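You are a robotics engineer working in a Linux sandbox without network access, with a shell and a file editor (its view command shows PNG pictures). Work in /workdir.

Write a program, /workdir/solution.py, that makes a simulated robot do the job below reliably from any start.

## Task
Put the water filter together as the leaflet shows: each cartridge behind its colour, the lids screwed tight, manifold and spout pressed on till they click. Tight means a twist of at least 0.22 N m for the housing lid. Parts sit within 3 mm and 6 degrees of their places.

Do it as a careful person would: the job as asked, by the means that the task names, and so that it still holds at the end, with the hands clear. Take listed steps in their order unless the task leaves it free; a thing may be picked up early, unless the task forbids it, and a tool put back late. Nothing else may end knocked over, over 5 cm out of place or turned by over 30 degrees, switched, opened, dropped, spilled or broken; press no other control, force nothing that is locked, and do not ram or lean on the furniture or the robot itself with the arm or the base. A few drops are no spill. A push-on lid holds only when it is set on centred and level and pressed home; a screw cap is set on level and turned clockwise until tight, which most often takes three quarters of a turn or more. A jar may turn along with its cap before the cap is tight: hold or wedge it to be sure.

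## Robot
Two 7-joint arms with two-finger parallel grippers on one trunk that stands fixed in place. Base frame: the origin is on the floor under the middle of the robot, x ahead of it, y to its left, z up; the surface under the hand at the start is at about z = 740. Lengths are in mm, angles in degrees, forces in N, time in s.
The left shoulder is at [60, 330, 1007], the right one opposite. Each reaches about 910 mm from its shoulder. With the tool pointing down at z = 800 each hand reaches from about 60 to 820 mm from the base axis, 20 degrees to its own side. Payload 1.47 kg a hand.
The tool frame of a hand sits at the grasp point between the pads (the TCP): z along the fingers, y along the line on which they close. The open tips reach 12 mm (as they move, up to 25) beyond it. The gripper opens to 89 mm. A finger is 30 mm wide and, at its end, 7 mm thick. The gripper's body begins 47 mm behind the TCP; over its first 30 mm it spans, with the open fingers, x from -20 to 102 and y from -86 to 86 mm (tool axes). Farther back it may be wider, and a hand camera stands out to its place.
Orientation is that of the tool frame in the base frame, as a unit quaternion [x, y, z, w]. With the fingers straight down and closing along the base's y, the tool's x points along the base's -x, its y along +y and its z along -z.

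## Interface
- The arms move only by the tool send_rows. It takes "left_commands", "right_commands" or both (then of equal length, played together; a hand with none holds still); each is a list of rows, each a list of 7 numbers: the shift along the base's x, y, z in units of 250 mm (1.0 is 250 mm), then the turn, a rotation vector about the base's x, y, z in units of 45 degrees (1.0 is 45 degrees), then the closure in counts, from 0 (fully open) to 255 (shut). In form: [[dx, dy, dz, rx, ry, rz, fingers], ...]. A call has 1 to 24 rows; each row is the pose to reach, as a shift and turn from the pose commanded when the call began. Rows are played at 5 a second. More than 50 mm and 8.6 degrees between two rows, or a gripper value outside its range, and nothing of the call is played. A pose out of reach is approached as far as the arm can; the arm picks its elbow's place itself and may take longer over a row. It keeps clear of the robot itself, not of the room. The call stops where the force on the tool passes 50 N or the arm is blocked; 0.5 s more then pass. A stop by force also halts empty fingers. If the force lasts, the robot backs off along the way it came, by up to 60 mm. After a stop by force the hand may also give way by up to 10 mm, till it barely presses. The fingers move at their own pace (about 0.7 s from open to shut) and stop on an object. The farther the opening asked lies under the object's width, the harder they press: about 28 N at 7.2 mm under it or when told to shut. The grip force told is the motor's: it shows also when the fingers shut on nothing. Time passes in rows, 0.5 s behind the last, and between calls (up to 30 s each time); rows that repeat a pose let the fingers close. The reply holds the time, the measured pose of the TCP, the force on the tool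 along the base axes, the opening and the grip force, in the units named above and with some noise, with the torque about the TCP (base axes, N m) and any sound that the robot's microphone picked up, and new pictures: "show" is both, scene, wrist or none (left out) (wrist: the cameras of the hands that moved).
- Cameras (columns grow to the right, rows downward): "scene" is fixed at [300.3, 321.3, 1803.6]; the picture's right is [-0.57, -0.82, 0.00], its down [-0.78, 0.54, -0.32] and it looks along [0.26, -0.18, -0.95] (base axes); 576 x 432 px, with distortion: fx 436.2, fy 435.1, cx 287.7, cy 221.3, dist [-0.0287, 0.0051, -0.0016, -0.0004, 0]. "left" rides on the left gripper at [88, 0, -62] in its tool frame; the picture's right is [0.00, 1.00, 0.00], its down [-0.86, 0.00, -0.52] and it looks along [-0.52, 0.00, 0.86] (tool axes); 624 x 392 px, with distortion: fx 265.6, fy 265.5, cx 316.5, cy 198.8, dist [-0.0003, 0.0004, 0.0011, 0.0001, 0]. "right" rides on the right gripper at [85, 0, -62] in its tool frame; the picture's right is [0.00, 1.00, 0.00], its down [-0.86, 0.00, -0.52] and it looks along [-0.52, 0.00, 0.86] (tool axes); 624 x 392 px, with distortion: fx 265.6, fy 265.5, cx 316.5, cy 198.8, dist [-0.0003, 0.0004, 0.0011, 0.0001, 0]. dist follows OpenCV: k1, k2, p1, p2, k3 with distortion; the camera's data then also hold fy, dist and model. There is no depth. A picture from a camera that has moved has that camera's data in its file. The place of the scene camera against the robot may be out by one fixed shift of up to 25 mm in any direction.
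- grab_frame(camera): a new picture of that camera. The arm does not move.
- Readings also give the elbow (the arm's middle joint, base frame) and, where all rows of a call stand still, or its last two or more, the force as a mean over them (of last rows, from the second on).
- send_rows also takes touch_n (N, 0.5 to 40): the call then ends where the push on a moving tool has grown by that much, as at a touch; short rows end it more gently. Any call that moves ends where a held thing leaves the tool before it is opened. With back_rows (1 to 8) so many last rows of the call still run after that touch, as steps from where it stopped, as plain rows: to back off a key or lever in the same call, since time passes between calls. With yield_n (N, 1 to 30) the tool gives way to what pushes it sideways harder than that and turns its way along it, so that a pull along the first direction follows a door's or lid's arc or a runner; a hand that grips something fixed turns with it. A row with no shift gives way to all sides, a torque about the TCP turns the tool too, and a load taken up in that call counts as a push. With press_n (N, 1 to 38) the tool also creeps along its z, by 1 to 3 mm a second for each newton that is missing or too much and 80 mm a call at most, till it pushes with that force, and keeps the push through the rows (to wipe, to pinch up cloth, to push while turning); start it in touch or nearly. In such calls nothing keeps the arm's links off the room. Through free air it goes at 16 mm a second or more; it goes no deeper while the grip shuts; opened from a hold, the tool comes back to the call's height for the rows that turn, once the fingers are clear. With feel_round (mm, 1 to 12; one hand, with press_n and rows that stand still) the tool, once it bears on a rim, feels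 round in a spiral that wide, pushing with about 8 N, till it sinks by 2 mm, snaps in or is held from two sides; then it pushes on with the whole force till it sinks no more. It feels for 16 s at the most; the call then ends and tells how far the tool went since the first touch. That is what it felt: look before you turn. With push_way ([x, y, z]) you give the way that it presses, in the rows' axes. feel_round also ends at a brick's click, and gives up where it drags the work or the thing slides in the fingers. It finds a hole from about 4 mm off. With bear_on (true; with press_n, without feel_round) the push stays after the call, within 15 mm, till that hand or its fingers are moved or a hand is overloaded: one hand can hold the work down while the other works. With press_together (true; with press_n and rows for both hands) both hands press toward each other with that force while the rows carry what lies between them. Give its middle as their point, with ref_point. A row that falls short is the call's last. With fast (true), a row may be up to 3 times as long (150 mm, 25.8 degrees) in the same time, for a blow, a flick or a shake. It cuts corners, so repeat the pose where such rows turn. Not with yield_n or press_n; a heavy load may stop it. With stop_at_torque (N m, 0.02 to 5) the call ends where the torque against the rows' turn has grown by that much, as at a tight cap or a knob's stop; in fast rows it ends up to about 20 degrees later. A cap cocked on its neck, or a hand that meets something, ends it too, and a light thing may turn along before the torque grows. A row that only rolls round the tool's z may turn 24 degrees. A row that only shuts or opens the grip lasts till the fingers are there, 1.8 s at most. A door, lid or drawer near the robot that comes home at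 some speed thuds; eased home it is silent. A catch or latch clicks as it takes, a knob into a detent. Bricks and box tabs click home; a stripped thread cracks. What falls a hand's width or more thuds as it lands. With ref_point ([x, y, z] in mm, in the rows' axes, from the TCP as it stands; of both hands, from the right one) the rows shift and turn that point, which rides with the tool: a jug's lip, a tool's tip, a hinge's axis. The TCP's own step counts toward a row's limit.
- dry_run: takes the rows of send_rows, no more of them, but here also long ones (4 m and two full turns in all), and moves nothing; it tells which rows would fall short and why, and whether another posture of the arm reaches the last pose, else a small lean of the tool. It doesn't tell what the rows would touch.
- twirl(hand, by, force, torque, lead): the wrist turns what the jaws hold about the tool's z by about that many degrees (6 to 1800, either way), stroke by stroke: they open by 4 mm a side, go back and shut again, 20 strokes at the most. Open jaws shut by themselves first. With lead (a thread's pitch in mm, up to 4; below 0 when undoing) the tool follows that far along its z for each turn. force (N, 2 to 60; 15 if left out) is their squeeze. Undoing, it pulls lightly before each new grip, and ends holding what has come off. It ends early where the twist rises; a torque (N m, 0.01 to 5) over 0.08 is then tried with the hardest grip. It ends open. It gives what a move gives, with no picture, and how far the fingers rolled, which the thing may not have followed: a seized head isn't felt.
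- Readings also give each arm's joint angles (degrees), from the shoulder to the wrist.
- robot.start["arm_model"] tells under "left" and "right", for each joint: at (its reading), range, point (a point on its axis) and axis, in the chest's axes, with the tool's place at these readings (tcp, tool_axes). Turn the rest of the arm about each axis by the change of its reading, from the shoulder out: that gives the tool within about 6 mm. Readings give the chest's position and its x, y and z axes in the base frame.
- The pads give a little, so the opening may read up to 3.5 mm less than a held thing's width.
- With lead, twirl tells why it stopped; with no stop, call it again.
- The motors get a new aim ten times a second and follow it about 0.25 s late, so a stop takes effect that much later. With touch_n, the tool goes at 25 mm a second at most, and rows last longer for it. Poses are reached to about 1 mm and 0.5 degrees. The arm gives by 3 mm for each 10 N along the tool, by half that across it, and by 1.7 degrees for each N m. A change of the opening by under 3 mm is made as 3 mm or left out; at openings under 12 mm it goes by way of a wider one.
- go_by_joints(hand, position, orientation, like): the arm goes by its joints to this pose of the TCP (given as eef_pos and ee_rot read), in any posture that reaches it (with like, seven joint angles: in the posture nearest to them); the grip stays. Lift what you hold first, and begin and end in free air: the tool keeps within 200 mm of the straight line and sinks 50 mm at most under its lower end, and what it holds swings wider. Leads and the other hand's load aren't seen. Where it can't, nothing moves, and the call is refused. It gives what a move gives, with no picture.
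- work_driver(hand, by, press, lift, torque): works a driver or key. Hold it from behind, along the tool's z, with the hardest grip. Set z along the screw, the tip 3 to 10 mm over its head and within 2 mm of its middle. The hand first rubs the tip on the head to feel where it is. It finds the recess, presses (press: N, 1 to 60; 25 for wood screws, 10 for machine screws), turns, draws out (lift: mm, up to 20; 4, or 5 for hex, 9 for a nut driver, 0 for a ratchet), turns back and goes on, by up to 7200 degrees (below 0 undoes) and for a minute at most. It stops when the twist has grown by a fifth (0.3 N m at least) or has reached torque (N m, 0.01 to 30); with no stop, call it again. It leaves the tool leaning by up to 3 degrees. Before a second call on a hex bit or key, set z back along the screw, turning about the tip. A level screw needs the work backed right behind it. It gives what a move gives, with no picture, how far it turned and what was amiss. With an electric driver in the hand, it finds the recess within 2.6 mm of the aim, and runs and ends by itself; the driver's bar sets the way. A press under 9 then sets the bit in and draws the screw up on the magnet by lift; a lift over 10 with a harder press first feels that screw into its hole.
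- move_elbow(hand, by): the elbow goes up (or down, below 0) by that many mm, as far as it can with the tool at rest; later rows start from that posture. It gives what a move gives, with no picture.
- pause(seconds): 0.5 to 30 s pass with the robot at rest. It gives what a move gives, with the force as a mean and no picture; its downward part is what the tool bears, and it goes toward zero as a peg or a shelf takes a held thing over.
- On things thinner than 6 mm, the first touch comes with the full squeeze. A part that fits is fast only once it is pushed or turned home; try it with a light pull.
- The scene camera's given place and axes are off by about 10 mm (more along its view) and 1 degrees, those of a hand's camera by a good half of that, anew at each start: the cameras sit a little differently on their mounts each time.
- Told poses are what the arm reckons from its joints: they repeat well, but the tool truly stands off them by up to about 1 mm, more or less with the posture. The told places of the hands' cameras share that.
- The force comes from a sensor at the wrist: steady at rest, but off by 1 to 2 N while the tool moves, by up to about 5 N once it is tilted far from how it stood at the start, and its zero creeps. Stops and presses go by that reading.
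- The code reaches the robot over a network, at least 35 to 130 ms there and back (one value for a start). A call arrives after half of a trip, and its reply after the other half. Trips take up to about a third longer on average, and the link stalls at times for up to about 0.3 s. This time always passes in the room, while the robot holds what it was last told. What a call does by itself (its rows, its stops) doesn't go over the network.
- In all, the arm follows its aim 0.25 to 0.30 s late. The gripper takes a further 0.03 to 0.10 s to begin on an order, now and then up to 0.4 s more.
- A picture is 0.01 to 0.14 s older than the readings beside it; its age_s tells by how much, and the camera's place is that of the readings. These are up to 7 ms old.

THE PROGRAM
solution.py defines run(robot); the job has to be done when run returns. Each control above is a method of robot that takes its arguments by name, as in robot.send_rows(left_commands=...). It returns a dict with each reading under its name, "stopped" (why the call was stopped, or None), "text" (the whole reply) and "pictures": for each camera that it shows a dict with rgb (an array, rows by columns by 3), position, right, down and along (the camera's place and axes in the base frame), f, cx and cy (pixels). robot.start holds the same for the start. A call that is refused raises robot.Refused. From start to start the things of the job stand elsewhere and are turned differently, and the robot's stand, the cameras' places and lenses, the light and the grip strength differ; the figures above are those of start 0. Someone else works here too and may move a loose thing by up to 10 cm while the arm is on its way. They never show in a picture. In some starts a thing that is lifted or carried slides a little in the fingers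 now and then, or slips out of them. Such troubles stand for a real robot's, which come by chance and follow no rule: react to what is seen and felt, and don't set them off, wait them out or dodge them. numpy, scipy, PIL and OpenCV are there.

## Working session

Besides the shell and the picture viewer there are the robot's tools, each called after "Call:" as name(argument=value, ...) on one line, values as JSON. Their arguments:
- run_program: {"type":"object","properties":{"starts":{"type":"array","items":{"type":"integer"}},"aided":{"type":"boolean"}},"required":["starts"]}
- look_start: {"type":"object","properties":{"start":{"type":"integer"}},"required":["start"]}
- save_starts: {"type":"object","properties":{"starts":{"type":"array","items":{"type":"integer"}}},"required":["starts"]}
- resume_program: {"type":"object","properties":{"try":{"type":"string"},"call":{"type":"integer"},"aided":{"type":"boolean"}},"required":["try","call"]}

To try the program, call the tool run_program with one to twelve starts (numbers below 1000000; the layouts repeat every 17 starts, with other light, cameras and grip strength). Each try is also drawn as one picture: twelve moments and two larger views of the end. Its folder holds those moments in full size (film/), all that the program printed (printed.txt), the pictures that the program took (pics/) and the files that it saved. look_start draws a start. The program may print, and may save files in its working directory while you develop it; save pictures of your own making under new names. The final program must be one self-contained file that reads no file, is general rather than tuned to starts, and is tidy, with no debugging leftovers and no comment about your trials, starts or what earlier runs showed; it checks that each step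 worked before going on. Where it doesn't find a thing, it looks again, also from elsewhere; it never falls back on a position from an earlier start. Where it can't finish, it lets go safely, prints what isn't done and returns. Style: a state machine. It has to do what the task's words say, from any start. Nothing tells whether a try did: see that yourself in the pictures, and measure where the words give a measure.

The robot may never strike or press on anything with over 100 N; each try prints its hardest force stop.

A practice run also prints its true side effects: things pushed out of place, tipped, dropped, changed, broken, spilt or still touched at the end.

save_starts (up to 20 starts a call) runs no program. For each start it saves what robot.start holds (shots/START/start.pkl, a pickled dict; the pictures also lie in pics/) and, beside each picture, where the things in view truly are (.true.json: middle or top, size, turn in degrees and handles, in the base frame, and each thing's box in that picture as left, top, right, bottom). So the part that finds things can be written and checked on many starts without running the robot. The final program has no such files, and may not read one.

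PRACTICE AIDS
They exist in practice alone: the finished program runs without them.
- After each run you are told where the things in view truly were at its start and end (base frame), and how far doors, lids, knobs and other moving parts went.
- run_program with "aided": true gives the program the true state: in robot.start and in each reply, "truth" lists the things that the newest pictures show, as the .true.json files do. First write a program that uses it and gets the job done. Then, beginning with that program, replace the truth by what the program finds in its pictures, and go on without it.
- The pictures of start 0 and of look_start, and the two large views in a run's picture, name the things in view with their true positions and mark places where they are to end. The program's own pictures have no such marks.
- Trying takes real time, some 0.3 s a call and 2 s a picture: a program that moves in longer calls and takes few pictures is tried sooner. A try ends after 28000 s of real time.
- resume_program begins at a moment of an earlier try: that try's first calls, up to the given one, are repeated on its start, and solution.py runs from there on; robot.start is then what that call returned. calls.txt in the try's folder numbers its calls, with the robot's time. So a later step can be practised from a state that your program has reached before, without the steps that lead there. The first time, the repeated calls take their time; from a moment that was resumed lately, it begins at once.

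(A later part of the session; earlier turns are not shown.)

```bash
cd /workdir && cat src/e_plan.py && sed -n 1,380p src/f_job.py
```

```text
from src.d_parts import *  # dev


# ---------------------------------------------------------------------------------------------
# Keeping clear
# ---------------------------------------------------------------------------------------------
# An obstacle is an upright block with rounded corners: x, y, yaw, half length, half width, radius, top.

def block(pose, x, y, half_length, half_width, top, radius=0.0):
    return [*(pose @ [x, y, 0])[:2], bearing(pose.R[:, 0]), half_length, half_width, radius, top]


def tray_blocks(tray, rails):
    blocks = [block(tray, 0, 0, 133, 133, TRAY_FLOOR)]
    for side in (133, -133):
        blocks += [block(tray, side, 0, 2, 135, TRAY_RIM), block(tray, 0, side, 135, 2, TRAY_RIM)]
    if rails:
        blocks += [block(tray, 0, y, 114, 2.5, TRAY_FLOOR + 8) for y in (-35, -75)]
    return blocks


def base_blocks(base):
    return ([block(base, 0, -2, 146, 56, TABLE + 34), block(base, RISER_X, AXIS_Y, 0, 0, TABLE + 157, 7)]
            + [block(base, x, AXIS_Y, 0, 0, TABLE + NECK_TOP, 30) for x in SLOTS])


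def leaflet_blocks(base):
    """The room behind the base that is left to the leaflet, which leans back on its stand."""
    return [block(base, 0, front + 100, 250, 100, TABLE + top)
            for front, top in ((175, 60), (195, 130), (220, 200), (245, 270))]


def part_blocks(part, pose):
    return [[x, y, 0, 0, 0, radius, z + 1.15 * radius]
            for (x, y, z), radius in zip(pose @ part.bulk[:, :3], part.bulk[:, 3])]


def room(blocks, points):
    """How far the points stay beside all blocks that reach up to them."""
    points = points[points[:, 2] < max(block[6] for block in blocks)]
    if not len(points):
        return 50.0
    if points[:, 2].min() < TABLE - 0.3:
        return 0.0
    high = np.array(blocks)[:, 6] > points[:, 2:] + 0.3
    return float(np.where(high, side_gaps(blocks, points), 50.0).min())


@functools.lru_cache
def gripper_points(opening):
    """Points all over the gripper, in the tool frame."""
    points = []
    for k, piece in enumerate(gripper_pieces(opening)):
        for a, b in itertools.combinations(piece, 2):
            points.append(np.linspace(a, b, 2 + int(norm(a - b) / (4 if k in (0, 3) else 12 if k < 9 else 30))))
    return np.unique(np.vstack(points).round(1), axis=0)


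def in_range(arm, tool):
    return arm.spare_reach(tool) >= 0 and TWISTS[0] - 0.5 <= arm.twist(tool) <= TWISTS[1]
from src.e_plan import *  # dev


# ---------------------------------------------------------------------------------------------
# The job
# ---------------------------------------------------------------------------------------------

LOOKOUT_HEIGHT = 1070.0
LOOKOUTS = {'left': ((430, 330), (520, 520), (430, 110), (600, 330), (360, 560), (600, 100)),
            'right': ((480, -130), (400, -330), (450, 60), (600, -280))}
CLOSE_LOOKS = ((90, TWISTS[0]), (90, 110), (130, 210), (170, 300))
LID_TORQUE = 0.32
MOST_SETBACKS = 16
ASIDES = 1.3 * np.array([0 * X, 0 * X, X, -X, Y, -Y, X + Y, -X - Y, X - Y, Y - X])


class Step:
    """One part to be put at one place of the base."""

    def __init__(self, part, x, spin=0.0):
        self.part, self.x, self.spin = part, x, spin
        self.setbacks, self.fast, self.done = 0, False, False

    def __str__(self):
        return self.part.name + (f' on housing {SLOTS.index(self.x) + 1}' if self.x in SLOTS else '')

    def place(self, base, height, spin=0.0):
        return base @ Pose([self.x, AXIS_Y, height], turn(Z * (self.spin + spin)))


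class Job:
    """A state machine: each state is a method that returns the next one."""

    def __init__(self, robot):
        readings = dict(robot.start)
        self.left, self.right = Arm(robot, 'left', readings), Arm(robot, 'right', readings)
        self.arm, self.parked = self.left, set()
        self.cartridges = [Cartridge(colour) for colour in ('white', 'black', 'orange')]
        self.ring, self.lid, self.manifold, self.spout = Ring(), Lid(), Manifold(), Spout()
        self.steps = ([Step(cartridge, x) for cartridge, x in zip(self.cartridges, SLOTS)]
                      + [Step(part, x) for part in (self.ring, self.lid) for x in SLOTS]
                      + [Step(self.manifold, RISER_X - 115), Step(self.spout, RISER_X, -90)])
        self.step = self.steps[0]
        self.bases = {}             # the base's pose as each arm sees it
        self.trays = {}             # the trays' poses, by the arm on whose side they stand
        self.loose = {step.part: [] for step in self.steps}
        self.views = []             # the latest pictures of the part to be picked
        self.chosen = None          # that part's pose
        self.held = None            # its pose in the tool while it is in the fingers
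        self.shunned = []           # grips that have failed on it
        self.misses = 0             # how often it has met a rim since it was picked
        self.lost_at = None         # where it was last, if it has gone astray

    def run(self):
        setbacks = (self.recover, self.put_down, self.lift_off, self.level_ring, self.regrip)
        state = self.survey
        while state != self.finish:
            self.step.setbacks += state in setbacks
            try:
                state = state() if self.step.setbacks < MOST_SETBACKS else self.finish
            except Trouble as trouble:
                print(f'{self.step}: {trouble}')
                state = self.recover
        self.finish()

    # ----- what is known of the table -----

    @property
    def part(self):
        return self.step.part

    @property
    def base(self):
        return self.bases.get(self.arm) or next(iter(self.bases.values()))

    def furniture(self):
        """Obstacles other than the loose parts."""
        blocks = base_blocks(self.base)
        for arm, tray in self.trays.items():
            blocks += tray_blocks(tray, rails=arm is self.left)
        for step in self.steps:
            if step.done:
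                blocks += part_blocks(step.part, step.place(self.base, step.part.home))
        return blocks

    def obstacles(self, but=None):
        blocks = self.furniture() + leaflet_blocks(self.base)
        for part, poses in self.loose.items():
            for pose in poses:
                if pose is not but:
                    blocks += part_blocks(part, pose)
        return blocks

    def grounded(self, part, pose):
        """A fitted pose, set right on what carries the part."""
        if part is not self.ring:
            height = ground(self.furniture(), pose.p[None])[0]
            stands = part is not self.spout and pose.tilt < 5 and abs(height - pose.p[2]) < 10
            return pose.at_height(height) if stands else pose
        if pose.tilt < 3.5:
            pose = Pose(pose.p)
        wall = pose @ spots(circle([0, 0, 0], part.radius, 64))
        above = np.min(wall[:, 2] - 2.5 - ground(self.furniture(), wall, 0.5))
        return pose + Z * -np.clip(above, -3, 3)

    def area(self, middle, radius):
        """A square of the table, short of the leaflet, as a function that gives a grid of any step."""
        def grid(step):
            points = level_grid(np.array([middle[0], middle[1], 0.0]), radius, step).reshape(-1, 3)
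            x, y, _ = (self.base.inverse() @ points).T
            return points[(y < np.where(np.abs(x) < 230, 185, 400)) & (y > -260)]
        return grid

    def note(self, part, views, middle, radius, fallen=False):
        """Looks for a part in some pictures, and keeps what is found in place of older sightings."""
        if part is self.spout:
            guesses = [self.trays[self.right] @ part.holder] if self.right in self.trays else []
        else:
            guesses = part.search(views, self.area(middle, radius))
        found = part.locate(views, guesses)
        if fallen:
            guesses = part.fallen.search(views, self.area(middle, radius))
            found += [pose for pose in part.fallen.locate(views, guesses)
                      if all(part.gap(pose, other) > 30 for other in found)]
        found = [self.grounded(part, pose) for pose in found]
        self.loose[part] = found + [pose for pose in self.loose[part]
                                    if all(part.gap(pose, new) > 30 for new in found)]
        return found

    def note_tray(self, views):
        """Finds the tray on the working arm's side of the base."""
        tray = Tray()
        middle = self.base @ [-310 * self.arm.side, 0, 0]
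        for pose in tray.locate(views, tray.search(views, self.area(middle, 170)))[:1]:
            quarters = round((bearing(self.base.R[:, 0]) - bearing(pose.R[:, 0])) / 90)
            self.trays[self.arm] = pose @ Pose(R=turn(Z * 90 * quarters))

    # ----- getting about -----

    def check_hold(self):
        if self.held and self.arm.opening < 2:
            self.held, self.lost_at = None, self.arm.pose @ self.held @ self.part.centre
            raise Trouble('it slipped out of the fingers')

    def arrive(self, unstopped, goal):
        self.check_hold()
        if not unstopped or norm(self.arm.pose.p - goal.p) > 12:
            raise Trouble('the arm did not get through')

    def go(self, goal):
        self.arrive(self.arm.go(goal), goal)

    def hand_points(self):
        """Points all over the hand and what it holds, in the tool frame."""
        if not self.held:
            return gripper_points(round(self.arm.width))
        return np.vstack([gripper_points(round(self.part.width)), self.held @ self.part.skin])

    def clear_heights(self, tools):
        """For each tool pose, the least height at which the hand and its load are over all that is near."""
        if not self.bases:
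            return np.full(len(tools), 1000.0)
        blocks, points = self.obstacles(), self.hand_points()
        margin, gap = (22, 14) if self.held else (35, 25)
        return np.array([tool.p[2] + gap + np.max(ground(blocks, tool @ points, margin) - (tool @ points)[:, 2])
                         for tool in tools])

    def travel(self, goal):
        """Goes to a pose over whatever stands in the way; a load is carried no higher than need be."""
        arm, stride = self.arm, 30 if self.held else 40
        line = [arm.within_reach(tool) for tool in arm.way_to(goal, stride)]
        heights = self.clear_heights(line)
        if self.held:
            heights = np.maximum(heights, min(line[0].p[2], goal.p[2]))
        else:
            heights = np.maximum(heights.max(), [tool.p[2] for tool in line])
        heights = np.minimum(np.maximum.accumulate(heights), np.maximum.accumulate(heights[::-1])[::-1])
        way = [arm.pose]

        def add(tool):
            count = math.ceil(max(norm(tool.p - way[-1].p) / 45, 1))
            way.extend(Pose(p, tool.R) for p in np.linspace(way[-1].p, tool.p, count + 1)[1:])

        for k, (tool, next_tool) in enumerate(itertools.pairwise(line)):
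            height = max(heights[k], heights[k + 1]) if self.held else heights[k]
            if abs(height - way[-1].p[2]) > 8 and (self.held or k == 0):
                add(arm.within_reach(tool.at_height(height)))
                add(way[-1])
            add(arm.within_reach(next_tool.at_height(height if self.held else heights[k + 1])))
        if norm(way[-1].p - goal.p) > 8:
            add(way[-1])
        add(goal)
        self.arrive(arm.follow(way), goal)

    def hover(self, point, twist=TWISTS[0]):
        return self.arm.within_reach(Pose(point, attitude(self.arm.yaw_for(twist, np.array(point)))))

    def park(self, arm):
        if arm not in self.parked:
            self.arm = arm
            self.travel(self.hover([330, 500 * arm.side, LOOKOUT_HEIGHT], 60))
            self.parked.add(arm)

    def use(self, arm):
        """Makes an arm the working one, with the other out of its way."""
        self.park(self.right if arm is self.left else self.left)
        self.parked.discard(arm)
        self.arm = arm
        if arm.wound:
            self.travel(self.hover([520, 330 * arm.side, LOOKOUT_HEIGHT], 60))
            arm.unwind()

    def look_out(self, place):
        self.arm.width = FULLY_OPEN
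        self.travel(self.hover([*place, LOOKOUT_HEIGHT]))
        return look(self.arm)

    def facing_labels(self, point):
        """The yaw at which the camera stands most nearly on the side of the labels."""
        twist = wrap(self.arm.side * (bearing(self.base.R[:, 1]) - self.arm.azimuth(point)))
        return self.arm.yaw_for(max(twist, TWISTS[0] + 2), point)

    def over(self, tool):
        """A pose raised, if need be, till the hand is clear of everything."""
        return self.arm.within_reach(tool.at_height(max(tool.p[2], *self.clear_heights([tool]))))

    def note_base(self, view):
        """Measures the base anew, by the parts that the next one is set on or else by the labels."""
        below = {self.manifold: self.lid, self.spout: self.manifold}.get(self.part)
        feet = [step.place(Pose(), below.home).p for step in self.steps if step.part is below]

        def supports(eye):
            return np.vstack([below.outline(eye - foot) + np.r_[foot, 0, 0, 0] for foot in feet])

        def attempts():
            if below:
                yield self.base, supports, below.signal
            yield self.base, label_outline, 'rgb'
            for guess in spot_base(view, self.base.p, 250):
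                yield guess, label_outline, 'rgb'

        for guess, outline, signal in attempts():
            base, quality = refine(guess, (4, 4, 0, 0, 0, 1), outline, [view], signal=signal)
            if quality > 0.6:
                if norm(base.p - self.base.p) > 5:
                    self.bases = dict.fromkeys(self.bases, base)
                self.bases[self.arm] = base
                return True
        return False

    def look_at_base(self):
        """Takes a picture in which the base is measured: from here, or else from before its labels."""
        for aside in (None, 0, -110, 110):
            if aside is not None:
                point = self.base @ [22 + aside, -135 if self.part is self.manifold else -50, 200]
                yaw = yaw_and_lean(self.arm.pose.R)[0] if self.part is self.manifold else self.facing_labels(point)
                self.travel(self.over(Pose(point, attitude(yaw))))
            view = look(self.arm)
            if self.note_base(view):
                return view
        raise Trouble('the base is not to be seen')

    # ----- planning -----

    def placing_tool(self, arm, held, height):
        """The handiest tool pose that holds the part over its place, or None."""
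        options, facing = [], bearing(self.bases[arm].R[:, 1])
        lean = norm(swing(held.R[:, 2], -Z))
        for spin in range(0, 360, 10) if self.part.round else (0,):
            tool = self.step.place(self.bases[arm], height, spin) @ held.inverse()
            if lean < 58 and in_range(arm, tool):
                cost = abs(wrap(yaw_and_lean(tool.R)[0] - facing)) + 3 * max(0, 15 - arm.spare_reach(tool))
                options.append((cost, spin, tool))
        points = gripper_points(self.part.gape)
        points = points[points[:, 2] < -20]
        for _, _, tool in sorted(options):
            if lean < 20 or room(self.obstacles(), (tool + Z * (self.part.seat - height)) @ points) > 8:
                return tool
        return None

    def plan_grip(self, arm, pose):
        """The best grip on the part for an arm, as (cost, tool pose); None if there is none."""
        part = self.part
        if part is self.lid and arm.spare_reach(Pose(self.step.place(self.base, 150).p, DOWN)) < 0:
            return None
        blocks = np.array(self.obstacles(but=pose))
        gaps = side_gaps(blocks, pose.p[None])[0]
        blocks = blocks[gaps <= max(170 if pose.tilt < 40 else 400, gaps.min())]
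        points = gripper_points(part.gape)
        options = []
        for tool, cost in part.grips(pose, arm, blocks):
            if in_range(arm, tool) and arm.spare_reach(tool + Z * part.lift) >= 0:
                cost += 0.02 * arm.twist(tool) + 0.2 * max(0, 25 - arm.spare_reach(tool))
                cost += 25 * sum(norm(tool.p - old.p) < 12 and abs(tool.R[:, 1] @ old.R[:, 1]) > 0.8
                                 for old in self.shunned)
                options.append((cost, len(options), tool))
        best = None
        for cost, _, tool in sorted(options):
            if best and cost >= best[0]:
                break
            gap = room(blocks, tool @ points)
            cost += 2 * max(0, 10 - gap)
            if gap > 1.5:
                if part is not self.ring and not self.placing_tool(arm, tool.inverse() @ pose, part.entry + 12):
                    cost += 100
                best = (cost, tool) if not best or cost < best[0] else best
        return best

    # ----- states -----

    def survey(self):
        """Finds the base, calibrates both hand cameras on it and sees what lies around it."""
        for arm, parts in ((self.right, (self.lid, self.manifold, self.spout)),
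                           (self.left, (*self.cartridges, self.ring))):
            self.use(arm)
            if arm not in self.bases:
                self.bases[arm] = self.calibrate()
            views = [self.look_out((self.base @ [-x * arm.side, y, 0])[:2]) for x, y in ((260, -170), (430, -110))]
            self.note_tray(views)
            for view, part in itertools.product(views, parts):
                self.note(part, [view], self.base @ [-250 * arm.side, 0, 0], 380)
        return self.next_step

    def calibrate(self):
        arm = self.arm
        rough = list(self.bases.values())
        for place in sorted(LOOKOUTS[arm.name], key=lambda place: abs(place[1] - 100)):
            rough = rough or spot_base(self.look_out(place), [550, place[1]], 400)
        if not rough:
            raise Trouble('the base is not to be seen')
        point, ahead = rough[0] @ [22, LABEL_Y, 200], bearing(rough[0].R[:, 1])
        front = arm.yaw_for(max(wrap(arm.side * (ahead - arm.azimuth(point))), TWISTS[0]), point)
        views = []
        for yaw, rise, lean in ((front, 80, 0), (front, -5, 22), (front, 0, 0),
                                (ahead + 90 * arm.side, 0, 0), (ahead + 275 * arm.side, 0, 0)):
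            tool = Pose(point + Z * rise - heading(yaw) * (25 + 2.5 * lean), attitude(yaw, -lean * heading(yaw + 90)))
            self.go(arm.within_reach(tool))
            views.append(look(arm))
        base, quality = calibrate(arm, views, rough[0])
        if quality < 0.45:
            raise Trouble('the camera could not be calibrated')
        return base

    def next_step(self):
        for step in self.steps:
            if not step.done:
                self.step, self.shunned = step, []
                return self.find
        return self.finish

    def find(self):
        """Chooses a part and an arm for it, and looks at the part from close by."""
        plans = [(plan[0] + 0.05 * norm(pose.p - arm.shoulder), k, arm, pose) for k, (arm, pose) in
                 enumerate(itertools.product((self.left, self.right), self.loose[self.part]))
                 if (plan := self.plan_grip(arm, pose))]
        if plans:
            _, _, arm, pose = min(plans)
        elif self.loose[self.part]:
            pose = self.loose[self.part][-1]
            arm = self.left if pose.p[1] > 0 else self.right
        else:
            return self.sweep
        self.use(arm)
        arm.width, part = FULLY_OPEN, self.part
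        top = np.array([*(pose @ part.centre)[:2], max(block[6] for block in part_blocks(part, pose))])
        self.loose[part].remove(pose)
        self.views = []
        for k, (rise, twist) in enumerate(CLOSE_LOOKS, 1):
            self.travel(self.over(self.hover(top + Z * rise, twist + 7 * (self.step.setbacks % 4))))
            self.views.append(look(arm))
            if k >= part.looks:
                for new in self.note(part, self.views, top, 140, fallen=k == len(CLOSE_LOOKS)):
                    if part.gap(new, pose) < 30:
                        self.chosen = new
                        return self.pick
        raise Trouble('it is not where it was seen')

    def seek(self):
        """Looks from all round for a part that has gone astray."""
        point, self.lost_at = self.lost_at, None
```

```bash
cd /workdir && sed -n 380,720p src/f_job.py
```

```text
        point, self.lost_at = self.lost_at, None
        if norm((point - self.step.place(self.base, 0).p)[:2]) < 45 and self.sight_in_place():
            return self.check
        self.arm.width = FULLY_OPEN
        views = []
        for twist in (30, 120, 210, 300):
            self.travel(self.over(self.hover([*point[:2], 980], twist)))
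            views.append(look(self.arm))
        self.note(self.part, views, point, 250, fallen=True)
        return self.find

    def sweep(self):
        """Looks all over the table for the part."""
        first = self.left if self.part in (*self.cartridges, self.ring) else self.right
        for arm in (first, self.right if first is self.left else self.left):
            self.use(arm)
            views = []
            for x, y in LOOKOUTS[arm.name]:
                views.append(self.look_out((x - 25 * (self.step.setbacks % 3), y)))
                if arm not in self.trays:
                    self.note_tray(views[-1:])
                self.note(self.part, views[-1:], [x + 120, y], 380)
            self.note(self.part, views, [600, 300 * arm.side], 420, fallen=True)
            if self.loose[self.part]:
                return self.find
        raise Trouble('it is nowhere to be seen')

    def pick(self):
        """Grips the chosen part, after a last look from just above, and lifts it."""
        arm, part, pose = self.arm, self.part, self.chosen
        plan = self.plan_grip(arm, pose)
        if not plan:
            raise Trouble('there is no way to grip it')
        tool, aspect = plan[1], part.aspect(pose)
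        self.travel(self.above(tool, pose))
        view = look(arm)
        if aspect.refine(pose, [view], (1, 1, 1, 1, 1, 1))[1] < 0.85 * aspect.good_fit:
            raise Trouble('it is not where it was seen')
        grip = pose.inverse() @ tool
        pose = self.grounded(part, aspect.refine(pose, self.views + [view])[0])
        tool = pose @ grip if part is not self.ring and aspect is part else Pose((pose @ grip).p, tool.R)
        self.shunned.append(tool)
        self.grasp(tool, pose)
        self.loose[part].remove(self.chosen)
        self.misses, arm.clicked = 0, False
        self.go(arm.pose + Z * part.lift)
        return self.align

    def above(self, tool, pose):
        """A gripping pose, raised till the fingers are over the part."""
        top = max(block[6] for block in part_blocks(self.part, pose))
        return self.arm.within_reach(tool + Z * (top + 12 - np.min((tool @ gripper_points(self.part.gape))[:, 2])))

    def grasp(self, tool, pose):
        arm, part = self.arm, self.part
        arm.set_width(part.gape)
        arm.settle(self.above(tool, pose))
        if part is self.ring:
            arm.settle(tool + tool.R[:, 2] * -9)
            missing = arm.lower(tool + tool.R[:, 2] * 1.5, 2, 1.2) - 1.5
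        else:
            missing = arm.lower(tool, 3, 4)
        if missing > 2.5:
            raise Trouble('the fingers met something on their way down')
        arm.set_width(0)
        if not part.is_gripped(arm.opening):
            raise Trouble('the fingers did not close on it')
        self.held = self.centred(arm.pose.inverse() @ pose)

    def centred(self, held):
        """Where a part is in the tool once the fingers have drawn it between them."""
        if self.part is self.ring:
            return held + Y * (np.sign(held.p[1]) * 23.5 - held.p[1])
        squared = Pose(held.p, turn(swing(held.R[:, 2], unit(held.R[:, 2] * [1, 0, 1]))) @ held.R)
        if self.part is self.manifold:
            squared.R = turn(swing(squared.R[:, 0], unit(squared.R[:, 0] * [1, 0, 1]))) @ squared.R
        return squared + Y * -held.p[1]

    def measure_hold(self, view):
        """Sees how the part sits in the fingers; it is taken to have slid only where that fits clearly better."""
        part, pads = self.part, Pose(Z * (tip_length(self.part.width) - 6))
        camera = self.arm.camera.inverse()
        outline = part.held_outline if norm(swing(self.held.R[:, 2], -Z)) < 30 else part.fallen_outline

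        def fitted(held, slack):
            def moved(x):
                return pads.nudged(x) @ pads.inverse() @ held
            x, quality = fit(lambda x, _: camera @ moved(x), slack, outline, [view], (8, 5, 3, 2), part.signal)
            return quality, moved(x)

        quality, held = fitted(self.held, part.slack)
        if quality < 0.8:
            for slide, angle in itertools.product(range(0, 21, 4), (0, -8, 8)):
                slid = pads.nudged(np.r_[-slide * self.held.R[:, 2], 0, angle, 0]) @ pads.inverse() @ self.held
                option = fitted(slid, np.maximum(part.slack, (1, 0, 3, 0, 5 if angle else 0, 0)))
                if option[0] - 0.12 - 0.01 * abs(angle) > quality:
                    quality, held = option[0] - 0.12 - 0.01 * abs(angle), option[1]
        if part is self.ring or norm(held.p - self.held.p) > 1.6:
            self.held = held
        return quality

    def align(self):
        """Brings the part just over its place, by a picture that shows both."""
        arm, part = self.arm, self.part
        if part is self.ring and (self.measure_hold(look(arm)) < 0.3 or norm(swing(self.held.R[:, 2], -Z)) > 12):
            return self.put_down
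        if not self.placing_tool(arm, self.held, part.entry + 14):
            return self.put_down
        tool = self.over_place()
        for _ in range(4):
            self.travel(tool + self.base.R @ part.lookout)
            view = self.look_at_base()
            if part is not self.spout:
                self.measure_hold(view)
            tool, last = self.over_place(), tool
            if norm(tool.p - last.p) < 4:
                break
        self.travel(tool + Z * part.lookout[2])
        arm.settle(tool + ASIDES[self.misses % len(ASIDES)] + Z * (part.lookout[2] - 4), self.held.p)
        self.check_hold()
        return self.set_on

    def over_place(self):
        tool = self.placing_tool(self.arm, self.held, self.part.entry + 14)
        if not tool:
            raise Trouble('its place is out of reach')
        return tool

    def free_places(self):
        """Roomy places within easy reach, the best first."""
        blocks = np.array(self.obstacles())
        tall = blocks[blocks[:, 6] > TRAY_FLOOR]
        places = [tray @ [x, y, TRAY_FLOOR - TABLE] for tray in self.trays.values()
                  for x, y in itertools.product(range(-90, 91, 30), repeat=2)]
        places += [self.base @ [x, 115, 0] for x in range(-120, 121, 30)]

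        def worth(place):
            return (min(side_gaps(tall, place[None]).min(), 70) - 0.02 * norm(place - self.arm.pose.p)
                    + min(0, self.arm.spare_reach(Pose(place + Z * 60, DOWN)) - 30))

        return sorted(places, key=worth, reverse=True)[:40]

    def parking_tool(self):
        """A tool pose that stands the part on a free place, or else lays it there with its top toward the arm."""
        arm, part, blocks = self.arm, self.part, np.array(self.obstacles())
        skin, hand = self.held @ part.skin, gripper_points(part.gape)
        axis = DOWN @ self.held.R[:, 2]
        axes = (Z, heading(bearing(axis)))
        for wanted, place in itertools.product(axes[::-1] if part is self.spout else axes, self.free_places()):
            lean = swing(axis, wanted)
            toward = arm.azimuth(place) + 180 - bearing(axis) if wanted is not Z else arm.yaw_for(90, place)
            for yaw in sorted(range(-180, 180, 30), key=abs) if norm(lean) < 50 else ():
                tool = Pose(R=turn(Z * (toward + yaw)) @ turn(lean) @ DOWN)
                lowest, lowest_of_hand = (tool @ skin)[:, 2].min(), (tool @ hand)[:, 2].min()
                tool += place - (tool @ self.held @ part.centre) * [1, 1, 0] - Z * min(lowest, lowest_of_hand)
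                if (lowest < lowest_of_hand + 5 and in_range(arm, tool + Z * 30)
                        and room(blocks, tool @ np.vstack([hand, skin])) > 8):
                    return tool
        raise Trouble('there is no place to put it down')

    def put_down(self):
        """Puts the part down on a free place, to grip it anew."""
        tool = self.parking_tool()
        self.travel(tool + Z * 22)
        self.arm.lower(tool + Z * -5, 2)
        self.check_hold()
        self.loose[self.part].append(self.grounded(self.part, self.arm.pose @ self.held))
        self.let_go()
        self.shunned = []
        return self.find

    def let_go(self):
        self.arm.set_width(self.part.gape)
        self.held = None
        self.go(self.arm.within_reach(self.arm.pose + Z * 30))

    def height_held(self):
        """The height of the held part's foot above the table."""
        return (self.arm.pose @ self.held.p)[2] - TABLE

    def set_on(self):
        """Lowers the part onto its place by feel."""
        arm, part = self.arm, self.part
        seat = arm.pose + Z * (part.seat - self.height_held())
        if part is self.ring:
            arm.lower(seat + Z * -2, 2, 1.5)
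            self.check_hold()
            return self.release
        arm.lower(seat + Z * max(part.entry - part.seat - 10, -2), 3)
        self.check_hold()
        if part is self.spout and self.height_held() > part.seat + part.drop:
            arm.stay(3, press_n=8, feel_round=5, push_way=[0, 0, -1])
            return self.press
        if self.height_held() < part.entry - 2.5:
            arm.lower(arm.pose.at_height(seat.p[2] - 2), 6, 4)
        self.check_hold()
        return self.lift_off if self.height_held() > part.seat + part.drop else self.fastening()

    def fastening(self):
        return {self.lid: self.screw, self.manifold: self.press, self.spout: self.press}.get(self.part, self.release)

    def lift_off(self):
        """Lifts a part that has not gone home, to try again a little to the side, unless it is held there."""
        self.misses += 1
        free = self.arm.go(self.arm.pose + Z * (self.part.entry + 14 - self.height_held()), 3, touch_n=7)
        self.check_hold()
        return self.align if free else self.fastening()

    def release(self):
        self.let_go()
        return self.check

    def screw(self):
        """Turns the lid till it is tight; one that is held askew is first gripped anew."""
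        arm = self.arm
        if norm(yaw_and_lean(arm.pose.R)[1]) > 1.5 or norm(self.held.p[:2]) > 1.5:
            return self.release
        self.held = None
        reply = arm.command('twirl', hand=arm.name, by=1100, force=25, torque=LID_TORQUE, lead=3)
        self.step.fast = 'torque asked' in str(reply['stopped'])
        return self.release

    def press(self):
        self.arm.press()
        self.check_hold()
        self.step.fast = self.arm.clicked
        return self.release if self.step.fast else self.lift_off

    def sight_in_place(self):
        """The part's pose on or just over its place, as seen from both sides; None if it is not there."""
        arm, part = self.arm, self.part
        arm.width = FULLY_OPEN
        point = self.step.place(self.base, part.home + max(part.height + 55, 100)).p
        tool = Pose(point, attitude(self.facing_labels(point)))
        near = np.array([-55, 100, 0] if part is self.ring else [0, 50, 0])
        for shift in (near, np.array([-25, 75, -10]), np.array([15, 30, -25])):
            views = []
            for side in (1, -1):
                self.travel(self.over(tool @ Pose(shift * [1, side, 1])))
                views.append(look(arm))
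            self.note_base(views[-1])
            home = self.step.place(self.base, part.home)
            spread = (2, 2, 2, 2, 2, 0 if part.round else 2)
            pose, quality = max((refine(guess, spread, part.seated_outline, views, signal=part.signal)
                                 for guess in part.landings(home)), key=lambda fitted: fitted[1])
            self.quality = quality  # dev
            if quality > part.seated_fit:
                return pose
        return None

    def check(self):
        """Looks whether the part is home, and chooses the remedy if it is not."""
        part, step = self.part, self.step
        self.chosen = self.sight_in_place()
        home = step.place(self.base, part.home).p
        if not self.chosen:
            self.lost_at = home
            raise Trouble('it is not in its place')
        if self.chosen.p[2] > home[2] + 3.5 or self.chosen.tilt > 6:
            return self.level_ring if part is self.ring else self.regrip
        if not step.fast and self.fastening() != self.release:
            return self.regrip
        step.done = True
        return self.next_step

    def regrip(self):
        """Takes hold of a part that stands on its place but is not yet fast."""
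        pose = Pose(self.chosen.p, self.step.place(self.base, 0).R)
        grips = [(cost + 0.02 * self.arm.twist(tool), k, tool)
                 for k, (tool, cost) in enumerate(self.part.top_grips(pose)) if in_range(self.arm, tool)]
        if not grips:
            raise Trouble('there is no way to grip it')
        tool = min(grips)[2]
        self.travel(self.above(tool, pose))
        self.grasp(tool, pose)
        return self.lift_off if self.fastening() == self.release else self.fastening()

    def level_ring(self):
        """Levers a ring that hangs on the neck level by pressing its high side down and outward."""
        arm, ring = self.arm, self.chosen
        axis = self.step.place(self.base, NECK_TOP).p
        high = bearing(-ring.R[:, 2]) if ring.tilt > 6 else bearing(axis - ring.p)
        tools = [Pose(axis + Z * tip_length(41), attitude(high + angle)) for angle in (90, -90)]
        tool = min(tools, key=lambda tool: abs(arm.twist(tool) - 120))
        arm.set_width(41)
        self.travel(tool + Z * 28)
        arm.settle(tool + Z * 11)
        arm.lower(tool, 5, 1)
        arm.set_width(49)
        arm.lower(tool + Z * -12, 5, 1.5)
        self.go(tool + Z * 28)
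        return self.check

    def recover(self):
        """Frees the hand, so that the step can be tried again."""
        if not self.held:
            self.arm.set_width(max(self.arm.width, self.part.gape))
        self.arm.go(self.arm.within_reach(self.arm.pose + Z * 40), 5, touch_n=8)
        self.check_hold()
        if self.held:
            return self.put_down
        if len(self.bases) < 2:
            return self.survey
        return self.find if self.lost_at is None else self.seek

    def finish(self):
        """Sets down whatever is still held, takes the hands away and reports."""
        if self.held:
            with contextlib.suppress(Trouble):
                self.put_down()
        if self.held:
            with contextlib.suppress(Trouble):
                self.arm.lower(self.arm.pose.at_height(TABLE + 30), 3, 4)
                self.let_go()
        for arm in (self.arm, self.left, self.right):
            with contextlib.suppress(Trouble):
                self.park(arm)
        undone = [str(step) for step in self.steps if not step.done]
        print('Not done: ' + ', '.join(undone) if undone else 'The water filter is put together.')


def run(robot):
    Job(robot).run()
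```

```bash
cd /workdir && cat devrun.py dr.py ed.py dev.py t5.py t9.py stub.sh sm.sh build.py; ls runs | tr '\n' ' '
```

```text
# dev wrapper: logs states, saves views with truth
import sys, pickle, time
sys.path.insert(0, '/workdir')
import src.f_job as J, src.b_vision as V
from src.f_job import *
np.set_printoptions(suppress=True, linewidth=200, precision=1)
LOG = open('log.txt', 'w')
def log(*a): print(*a, file=LOG, flush=True)
class Spy:
    def __init__(s, robot): s.r = robot; s.start = robot.start; s.Refused = robot.Refused; s.n = 0; s.truth = None; s.t = 0; s.quiet = 0; s.f = 0
    def __getattr__(s, name):
        f = getattr(s.r, name)
        def g(**kw):
            r = f(**kw); s.n += 1; s.t = r.get('time', s.t)
            if r.get('pictures'): s.truth = r.get('truth')
            if r.get('heard'): log(f'   #{s.n} heard', r['heard'], s.f)
            s.f = (r.get('left_ft_force'), r.get('right_ft_force'))
            if 'feel_round' in kw: log('   felt', {k: v for k, v in r.items() if not k.startswith(('left', 'right', 'chest', 'pict', 'text', 'truth'))})
            if r['stopped'] and 'touch_n' not in kw: log(f'   #{s.n} {name} stopped:', r['stopped'][:110], r.get('fingers rolled', ''))
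            for h in ('left', 'right'):
                j = r.get(h + '_joint angles')
                if j is not None and abs(j[2]) > 70 and s.n > s.quiet: s.quiet = s.n + 30; log(f'   #{s.n} posture', h, j)
            if 'out of reach' in r['text'] and name != 'move_elbow': log(f'   #{s.n} short', r['text'][max(0, r['text'].find('out of reach') - 80):][:200].replace('\n', ' '))
            return r
        return g
def tru(job, p, dz=0):
    T = job.left.robot.truth
    key = {'white cartridge': 'sediment', 'black cartridge': 'carbon', 'orange cartridge': 'mineral', 'lid': 'housing lid'}.get(job.part.name, job.part.name)
    T = [t for t in T or [] if key in t['name']]
    if not T: return ''
    c = p @ {'Cartridge': [0, 0, 50], 'Ring': [0, 0, 0], 'Lid': [0, 0, 26.5], 'Manifold': [0, 0, 21], 'Spout': [33, 0, 49.3]}[type(job.part).__name__]
    t = min(T, key=lambda t: norm(c - t['centre']))
    return f"err {c - t['centre']} tilt {p.tilt:.1f}/{t['tilt']}"
def save(job, n):
    arms = {a.name: (a.camera, a.white, a.width) for a in (job.left, job.right)}
    pickle.dump(dict(arms=arms, arm=job.arm.name, parked=[a.name for a in job.parked], bases={a.name: b for a, b in job.bases.items()}, trays={a.name: b for a, b in job.trays.items()},
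        loose={p.name: v for p, v in job.loose.items()}, held=job.held, chosen=job.chosen, done=[s.done for s in job.steps], step=job.steps.index(job.step) if job.step in job.steps else 0, now=job.now,
        readings={k: v for k, v in job.left.readings.items() if k.startswith(('left_', 'right_'))}), open(f'j{n:04d}_{job.now}.pk', 'wb'))
def restore(job, f, readings=False):
    d = pickle.load(open(f, 'rb')); A = {'left': job.left, 'right': job.right}
    for n, (c, w, wd) in d['arms'].items(): A[n].camera, A[n].white, A[n].width = c, w, wd
    job.arm = A[d['arm']]; job.parked = {A[n] for n in d['parked']}; job.bases = {A[n]: b for n, b in d['bases'].items()}; job.trays = {A[n]: b for n, b in d['trays'].items()}
    for p in job.loose: job.loose[p] = d['loose'][p.name]
    job.held, job.chosen = d['held'], d['chosen']
    for s, x in zip(job.steps, d['done']): s.done = x
    job.step = job.steps[d['step']]
    if readings: job.left.readings.update(d['readings'])
    return d['now']
def run(robot, resume=None, state=None, skip=(), stop=None, drop=(), goon=False):
    spy = Spy(robot); job = Job(spy); k = [0]
    rng = np.random.default_rng(int(1000 * abs(robot.start['left_eef_pos'][0]) + robot.start['pictures']['left']['rgb'].sum()) % 2 ** 31)
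    if drop == 'mix': skip, drop = [((3,4,5,6,7,8,9,10),(0,1,2)), ((0,1,2,3,4,5,9,10),(6,7,8)), ((0,1,2,3,4,5),(10,))][int(rng.integers(3))]
    todrop = [job.steps[i] for i in drop]; follow = Arm.follow
    def dropping(arm, way, **kw):
        if job.now == 'align' and job.held and job.step in todrop and len(way) > 4:
            todrop.remove(job.step); n = int(rng.integers(2, len(way) - 1)); a = max(0, n - 4)
            if a: follow(arm, way[:a + 1])
            st = way[a]; leg = way[a + 1:n + 2]; c = int((FULLY_OPEN - job.part.gape - 8) / 0.347)
            rows = [[*map(float, (q.p - st.p) / 250), *map(float, turn_vector(q.R @ st.R.T) / 45), 255 if i < len(leg) - 2 else c] for i, q in enumerate(leg)]
            arm.command('send_rows', **{arm.name + '_commands': rows + rows[-1:] * 2}); log('   DROPPED at', arm.pose.p, n, len(way))
            arm.set_width(0); return False
        return follow(arm, way, **kw)
    Arm.follow = dropping
    def look(arm):
        pic = arm.stay(show='wrist')['pictures'][arm.name]; v = View(pic, arm); k[0] += 1
        d = dict(pic); d.update(tcp=arm.pose.p, quat=arm.read('ee_rot'), arm=arm.name, opening=arm.opening, truth=spy.truth, camera=arm.camera, white=arm.white, held=job.held, part=job.part.name, state=job.now, base=job.bases.get(arm), x=job.step.x)
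        pickle.dump(d, open(f'v{spy.n:04d}_{job.now}_{job.part.name.split()[0]}.pkl', 'wb')); return v
    J.look = look; J.print = lambda *a: log('   >', *a)
    for name in ('survey', 'find', 'sweep', 'pick', 'align', 'put_down', 'set_on', 'screw', 'press', 'check', 'recover', 'finish', 'level_ring', 'seek', 'regrip', 'lift_off'):
        if not hasattr(job, name): continue
        def wrap_(f, name=name):
            def g():
                job.now = name; save(job, spy.n); log(f'#{spy.n} {spy.t:.0f}s {name} [{job.step}]')
                try: nxt = f()
                except Trouble as e: log('   TROUBLE', e, job.arm.name, job.arm.pose.p, job.arm.opening); raise
                a = job.arm
                if name == 'survey': log('  ', {p.name: [q.p.round().tolist() for q in v] for p, v in job.loose.items()}, [t.p for t in job.trays.values()])
                if name == 'find' and job.chosen: log('  ', a.name, job.chosen.p, tru(job, job.chosen))
                if name == 'pick': log('   tool', job.shunned[-1].p, 'lean', yaw_and_lean(job.shunned[-1].R)[1], 'twist', round(a.twist(job.shunned[-1])), 'opening', a.opening, 'held', job.held.p)
                if name == 'set_on' and job.held: log('   foot', a.pose @ job.held.p - job.step.place(job.base, job.part.seat).p)
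                if name == 'seek': log('   loose', [(q.p.round().tolist(), round(q.tilt), tru(job, q)) for q in job.loose[job.part]])
                if name == 'check': log('   q', round(job.quality, 2), 'off', job.chosen.p - job.step.place(job.base, job.part.home).p, tru(job, job.chosen), 'high', round(bearing(-job.chosen.R[:, 2]) - job.grip_side) % 360)
                if name == 'align' and job.held: job.grip_side = bearing(a.pose.p - a.pose @ job.held.p)
                if stop and stop(job): return job.finish
                return nxt
            return g
        setattr(job, name, wrap_(getattr(job, name)))
    mh = job.measure_hold
    def measure_hold(view):
        h0 = job.held; r = mh(view); h = job.held
        log('   hold', h.p, 'd', h.p - h0.p, turn_vector(h.R @ h0.R.T), 'before', tru(job, view.tool @ h0), 'after', tru(job, view.tool @ h), round(r,2)); return r
    job.measure_hold = measure_hold
    job.steps = [s for i, s in enumerate(job.steps) if i not in skip]
    job.now = ''; job.grip_side = 0
    if robot.start.get('time', 0) > 1:
        import glob
        def dist(f):
            r = pickle.load(open(f, 'rb'))['readings']
            return sum(norm(np.subtract(r[k], robot.start[k])) for k in ('left_eef_pos', 'right_eef_pos', 'left_joint angles', 'right_joint angles') if k in robot.start)
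        resume = min(sorted(glob.glob(f'/workdir/runs/{resume}*/j*.pk')), key=dist); log('resume', resume, dist(resume))
        now = restore(job, resume); first = [getattr(job, state or now)]; sv = job.survey; job.survey = lambda: (first.pop() if first else sv)()
    job.run()
    while goon and any(not s.done for s in job.steps):
        log('   GAVE UP', job.step); job.steps.remove(job.step); job.lost_at = None; job.survey = job.next_step
        job.step = Step(job.part, job.step.x); job.run()
import sys,glob,re
for d in sorted(glob.glob(f'runs/{sys.argv[1]}_start*')):
    if len(sys.argv)>2 and d.split('start')[1] not in sys.argv[2:]: continue
    print('==',d); on=0; out=[]; last=None
    for l in open(d+'/log.txt'):
        l=l.rstrip()
        if 'DROPPED' in l or 'slipped' in l and 'TROUBLE' in l and not on:
            if out: print('   ',' '.join(out)[:int(700)]); out=[]
            on=1; out.append('\n  DROP '+step+l[l.index('at')+2:] if 'DROPPED' in l else '\n  SLIP '+step); continue
        m=re.match(r'#(\d+) \S+ (\w+) \[(.*)\]',l)
        if m:
            if on and m[3]!=step: on=0; out.append('END')
            step=m[3]
            if on and m[2] not in('recover',): out.append(m[2]+(m[1] if m[2] in('seek','pick') else ''))
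        elif on and 'TROUBLE' in l and 'slipped' not in l: out.append('!'+''.join(w[:4] for w in l.split()[1:7]))
        elif on and l.startswith('   loose'): out.append(re.sub(r'\s+',' ',l[9:]).replace('.0',''))
        elif 'GAVE UP' in l: out.append('GAVEUP')
    print('   ',' '.join(out)[:700])
def sub(f, a, b):
    f = [g for g in __import__('glob').glob('/workdir/src/%s_*.py' % f)][0] if len(f) == 1 else f
    t = open(f).read(); assert t.count(a) == 1, (f, a, t.count(a)); open(f, 'w').write(t.replace(a, b))
def cut(f, a, z, b):
    f = [g for g in __import__('glob').glob('/workdir/src/%s_*.py' % f)][0] if len(f) == 1 else f
    t = open(f).read(); assert t.count(a) == 1, (f, a, t.count(a)); i = t.index(a); j = t.index(z, i + 1) if z else len(t); open(f, 'w').write(t[:i] + b + t[j:])
import pickle, glob, os, time
from src.f_job import *
DATA = {8: 'runs/019_start8', **{s: f'runs/020_start{s}' for s in (1, 3, 6, 9, 11, 12, 14)}}
def load(f, arm):
    d = pickle.load(open(f, 'rb'))
    arm.readings.update({arm.name + '_eef_pos': d['tcp'], arm.name + '_ee_rot': d['quat'], arm.name + '_opening': d.get('opening', 88.7)})
    v = View(d, arm); v.truth = d.get('truth'); v.raw = d['rgb']; v.name = f; return v
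def true(v, name): return [t for t in v.truth if name in t['name']]
def draw(v, pts, sc=3, pad=15, box=None, col=(0, 255, 255), cam=False):
    uv = v.pixels(pts[:, :3]) if cam else v.project(pts[:, :3])
    lo = np.clip(uv.min(0) - pad, 0, [600, 370]).astype(int); hi = np.clip(uv.max(0) + pad, lo + 10, [624, 392]).astype(int)
    if box: lo, hi = np.array(box[:2]), np.array(box[2:])
    im = cv2.resize(np.clip(v.raw[lo[1]:hi[1], lo[0]:hi[0], ::-1] * 1.3, 0, 255).astype(np.uint8), None, fx=sc, fy=sc, interpolation=cv2.INTER_CUBIC)
    for u in uv: cv2.circle(im, tuple(int(k) for k in ((u - lo + .5) * sc - .5)), 1, col, -1)
    return np.ascontiguousarray(im[::-1, ::-1])
def sheet(ims, cols, out='tmp/a.png'):
    H = max(i.shape[0] for i in ims); W = max(i.shape[1] for i in ims)
    ims = [cv2.copyMakeBorder(i, 0, H - i.shape[0], 0, W - i.shape[1], 0) for i in ims]
    while len(ims) % cols: ims.append(np.zeros_like(ims[0]))
    cv2.imwrite(out, np.vstack([np.hstack(ims[i:i + cols]) for i in range(0, len(ims), cols)]))
def shown(pose, outline, v):
    return pose @ outline(pose.inverse() @ v.camera.p)[:, :3]
def rect(v, O, A, B, ar, br, sc=4, grid=10):
    a = np.arange(ar[0], ar[1], 1 / sc); b = np.arange(br[1], br[0], -1 / sc)
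    P = np.array(O, float) + a[None, :, None] * np.array(A, float) + b[:, None, None] * np.array(B, float)
    uv = v.project(P).astype(np.float32)
    im = np.ascontiguousarray(np.clip(cv2.remap(v.raw, uv, None, cv2.INTER_CUBIC)[:, :, ::-1] * 1.3, 0, 255).astype(np.uint8))
    for t in range(int(np.ceil(ar[0] / grid) * grid), ar[1], grid):
        x = int((t - ar[0]) * sc); cv2.putText(im, str(t), (x - 10, 10), 0, 0.35, (0, 255, 255), 1)
        for w in range(int(np.ceil(br[0] / grid) * grid), br[1], grid):
            y = int((br[1] - w) * sc); cv2.drawMarker(im, (x, y), (0, 0, 255), cv2.MARKER_CROSS, 3, 1); cv2.putText(im, str(w), (0, y + 4), 0, 0.35, (0, 255, 255), 1)
    return im
def setup(s, h):
    cal = pickle.load(open('tmp/cal.pk', 'rb')); arm = Arm(None, h, {}); arm.camera, base = cal[s, h][:2]
    if len(cal[s, h]) > 2: arm.white = cal[s, h][2]
    return arm, base, lambda n: load(f'{DATA[s]}/{h[0]}_{n}.pkl', arm)
def tpose(t, z): return Pose([*t['centre'][:2], z], turn(Z * t['yaw']))
_T = {}
def true(v, name):
    d = os.path.dirname(v.name)
    if d not in _T: _T[d] = pickle.load(open(d + '/r_sp1.pkl', 'rb'))['truth'] if os.path.exists(d + '/r_sp1.pkl') else None
    return [t for t in _T[d] or v.truth if name in t['name']]
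def dims(model, g0, gs, pose, spread, views, signal):
    g0 = np.array(g0, float); gs = np.array(gs, float); g = g0.copy(); sp = np.array(spread, float)
    for reach in (4, 2, 1.5):
        obs = []
        for v in views:
            pl = v.camera.inverse() @ pose; eye = pl.inverse().p; o = model(g, eye)
            p, at, ac, _ = find_edges(v, pl, o, reach, signal); obs.append((eye, [np.flatnonzero((o[:, :3] == q).all(1))[0] for q in p], at, ac))
        r = lambda y: np.concatenate([((v.project(pose.nudged(y[:6] * sp) @ model(g0 + y[6:] * gs, e)[i, :3]) - at) * ac).sum(1) for v, (e, i, at, ac) in zip(views, obs)] + [y * .2])
        sol = least_squares(r, np.zeros(6 + len(g0)), loss='cauchy', f_scale=.4); pose = pose.nudged(sol.x[:6] * sp); g = g0 + sol.x[6:] * gs
    return g, pose, np.mean(abs(sol.fun) < .7)
np.set_printoptions(suppress=True, linewidth=200)
def lv(f):
    d = pickle.load(open(f, 'rb')); arm = Arm(None, d['arm'], {}); arm.camera, arm.white = d['camera'], d['white']
    v = load(f, arm); v.held, v.base, v.x, v.part = d['held'], d['base'], d['x'], d['part']; return v
def now(v, name): return [t for t in v.truth if name in t['name']]
from dev import *
import devrun, types
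def job_at(f):
    d=pickle.load(open(f,'rb')); j=Job(types.SimpleNamespace(start={})); devrun.restore(j,f,True); return j
if __name__=='__main__':
  ims=[]
  for r,pat in (('033_start10','j01[6-9]*_pick'),('033_start13','j02*_pick'),('033_start2','j01[5-6]*_pick')):
    f=sorted(glob.glob(f'runs/{r}/{pat}.pk'))[-1]; j=job_at(f)
    for p in j.loose[j.ring]:
        print(r,p.p.round(),round(p.tilt),'high',round(bearing(-p.R[:,2])),'in tray',(j.trays[j.left].inverse()@p.p).round(),[ (lambda g:g and round(g[0]))(j.plan_grip(a,p)) for a in (j.left,j.right)])
    n=int(f.split('/j')[1][:4]); v=lv([g for g in sorted(glob.glob(f'runs/{r}/v*find_sealing.pkl')) if int(g.split('/v')[1][:4])<=n][-2]); ims.append(np.ascontiguousarray(v.raw[::-1,::-1,::-1]))
  sheet(ims,3)
from dev import *
import t5
P={'white':(Cartridge('white'),'sediment'),'black':(Cartridge('black'),'carbon'),'orange':(Cartridge('orange'),'mineral'),'lid':(Lid(),'housing lid'),'spout':(Spout(),'spout'),'sealing':(Ring(),'ring'),'manifold':(Manifold(),'manifold')}
def groups(pat):
    for j in sorted(glob.glob(f'runs/{pat}/j*_seek.pk')):
        d=os.path.dirname(j); n=int(j.split('/j')[1][:4])
        nxt=min([m for g in glob.glob(d+'/j*.pk') if (m:=int(g.split('/j')[1][:4]))>n],default=9999)
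        fs=[f for f in sorted(glob.glob(d+'/v*_seek_*')) if n<int(f.split('/v')[1][:4])<=nxt][-4:]
        if len(fs)==4: yield j,[lv(f) for f in fs],P[fs[0].split('_')[-1][:-4]]
if __name__=='__main__':
  import sys
  for j,vs,(p,key) in groups(sys.argv[1]):
    if len(sys.argv)>2 and key[:4] not in sys.argv[2:]: continue
    T={tuple(t['centre']):t for v in vs for t in now(v,key) if t['tilt']>5 and t['centre'][2]>700}
    mid=np.mean([v.tool.p for v in vs],0); t0=time.time(); job=t5.job_at(j); G=p.fallen.search(vs,job.area(mid,250)); t1=time.time()
    c0={'lid':[0,0,26.5],'spout':[33,0,49.3],'manifold':[0,0,21]}.get(p.name,p.centre)
    def err(q): return min([round(norm(q@c0-c)) for c in T],default=-1)
    R=sorted((p.fallen.refine(g,vs) for g in G),key=lambda r:-r[1])
    print(j[5:],key,[(t['centre'],t['tilt']) for t in T.values()],f'{t1-t0:.0f}+{time.time()-t1:.0f}s',len(G),'guess err',[err(g) for g in G[:12]])
    print('    ',[(round(float(q),2),err(g),round(g.tilt),int(p.fallen.is_genuine(g,vs))) for g,q in R[:7]])
#!/bin/sh
printf "import sys; sys.path.insert(0,'/workdir'); import devrun\ndef run(robot): devrun.run(robot$1)\n" > /workdir/solution.py
#!/bin/bash
# summary of a run
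for d in runs/$1_start*; do echo "== $d $(tail -1 $d/log.txt | cut -c1-110)"; grep -E "TROUBLE|posture|short|put_down \\[|thud|crack|left the tool|blocked|force" $d/log.txt | cut -c1-${2:-130} | head -${3:-8}; done
import glob
out = []
for f in sorted(glob.glob('src/[a-z]_*.py')):
    t = ''.join(l for l in open(f) if not l.rstrip().endswith('# dev')).strip('\n')
    out.append(t)
open('final.py', 'w').write('\n\n\n'.join(out) + '\n')
002_start0 003_start0 004_start0 005_start0 006_start1 007_start1 008_start1 009_start0 010_start0 011_start0 012_start0 013_start0 014_start0 015_start0 016_start0 017_start0 018_start0 019_start8 020_start1 020_start11 020_start12 020_start14 020_start3 020_start6 020_start9 021_start0 021_start3 021_start8 021_start9 022_start0 022_start3 022_start8 022_start9 023_start0 024_start0 024_start1 024_start2 024_start3 025_start1 026_start0 027_start1 028_start0 029_start0 029_start1 029_start4 029_start5 029_start6 029_start7 030_start4 031_start7 032_start5 033_start10 033_start11 033_start12 033_start13 033_start14 033_start15 033_start2 033_start3 033_start7 033_start9 034_start11 035_start10 035_start13 035_start14 035_start16 035_start2 035_start3 035_start8 035_start9 036_start17 036_start18 037_start0 037_start1 037_start11 037_start12 037_start16 037_start4 037_start5 037_start6 
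```

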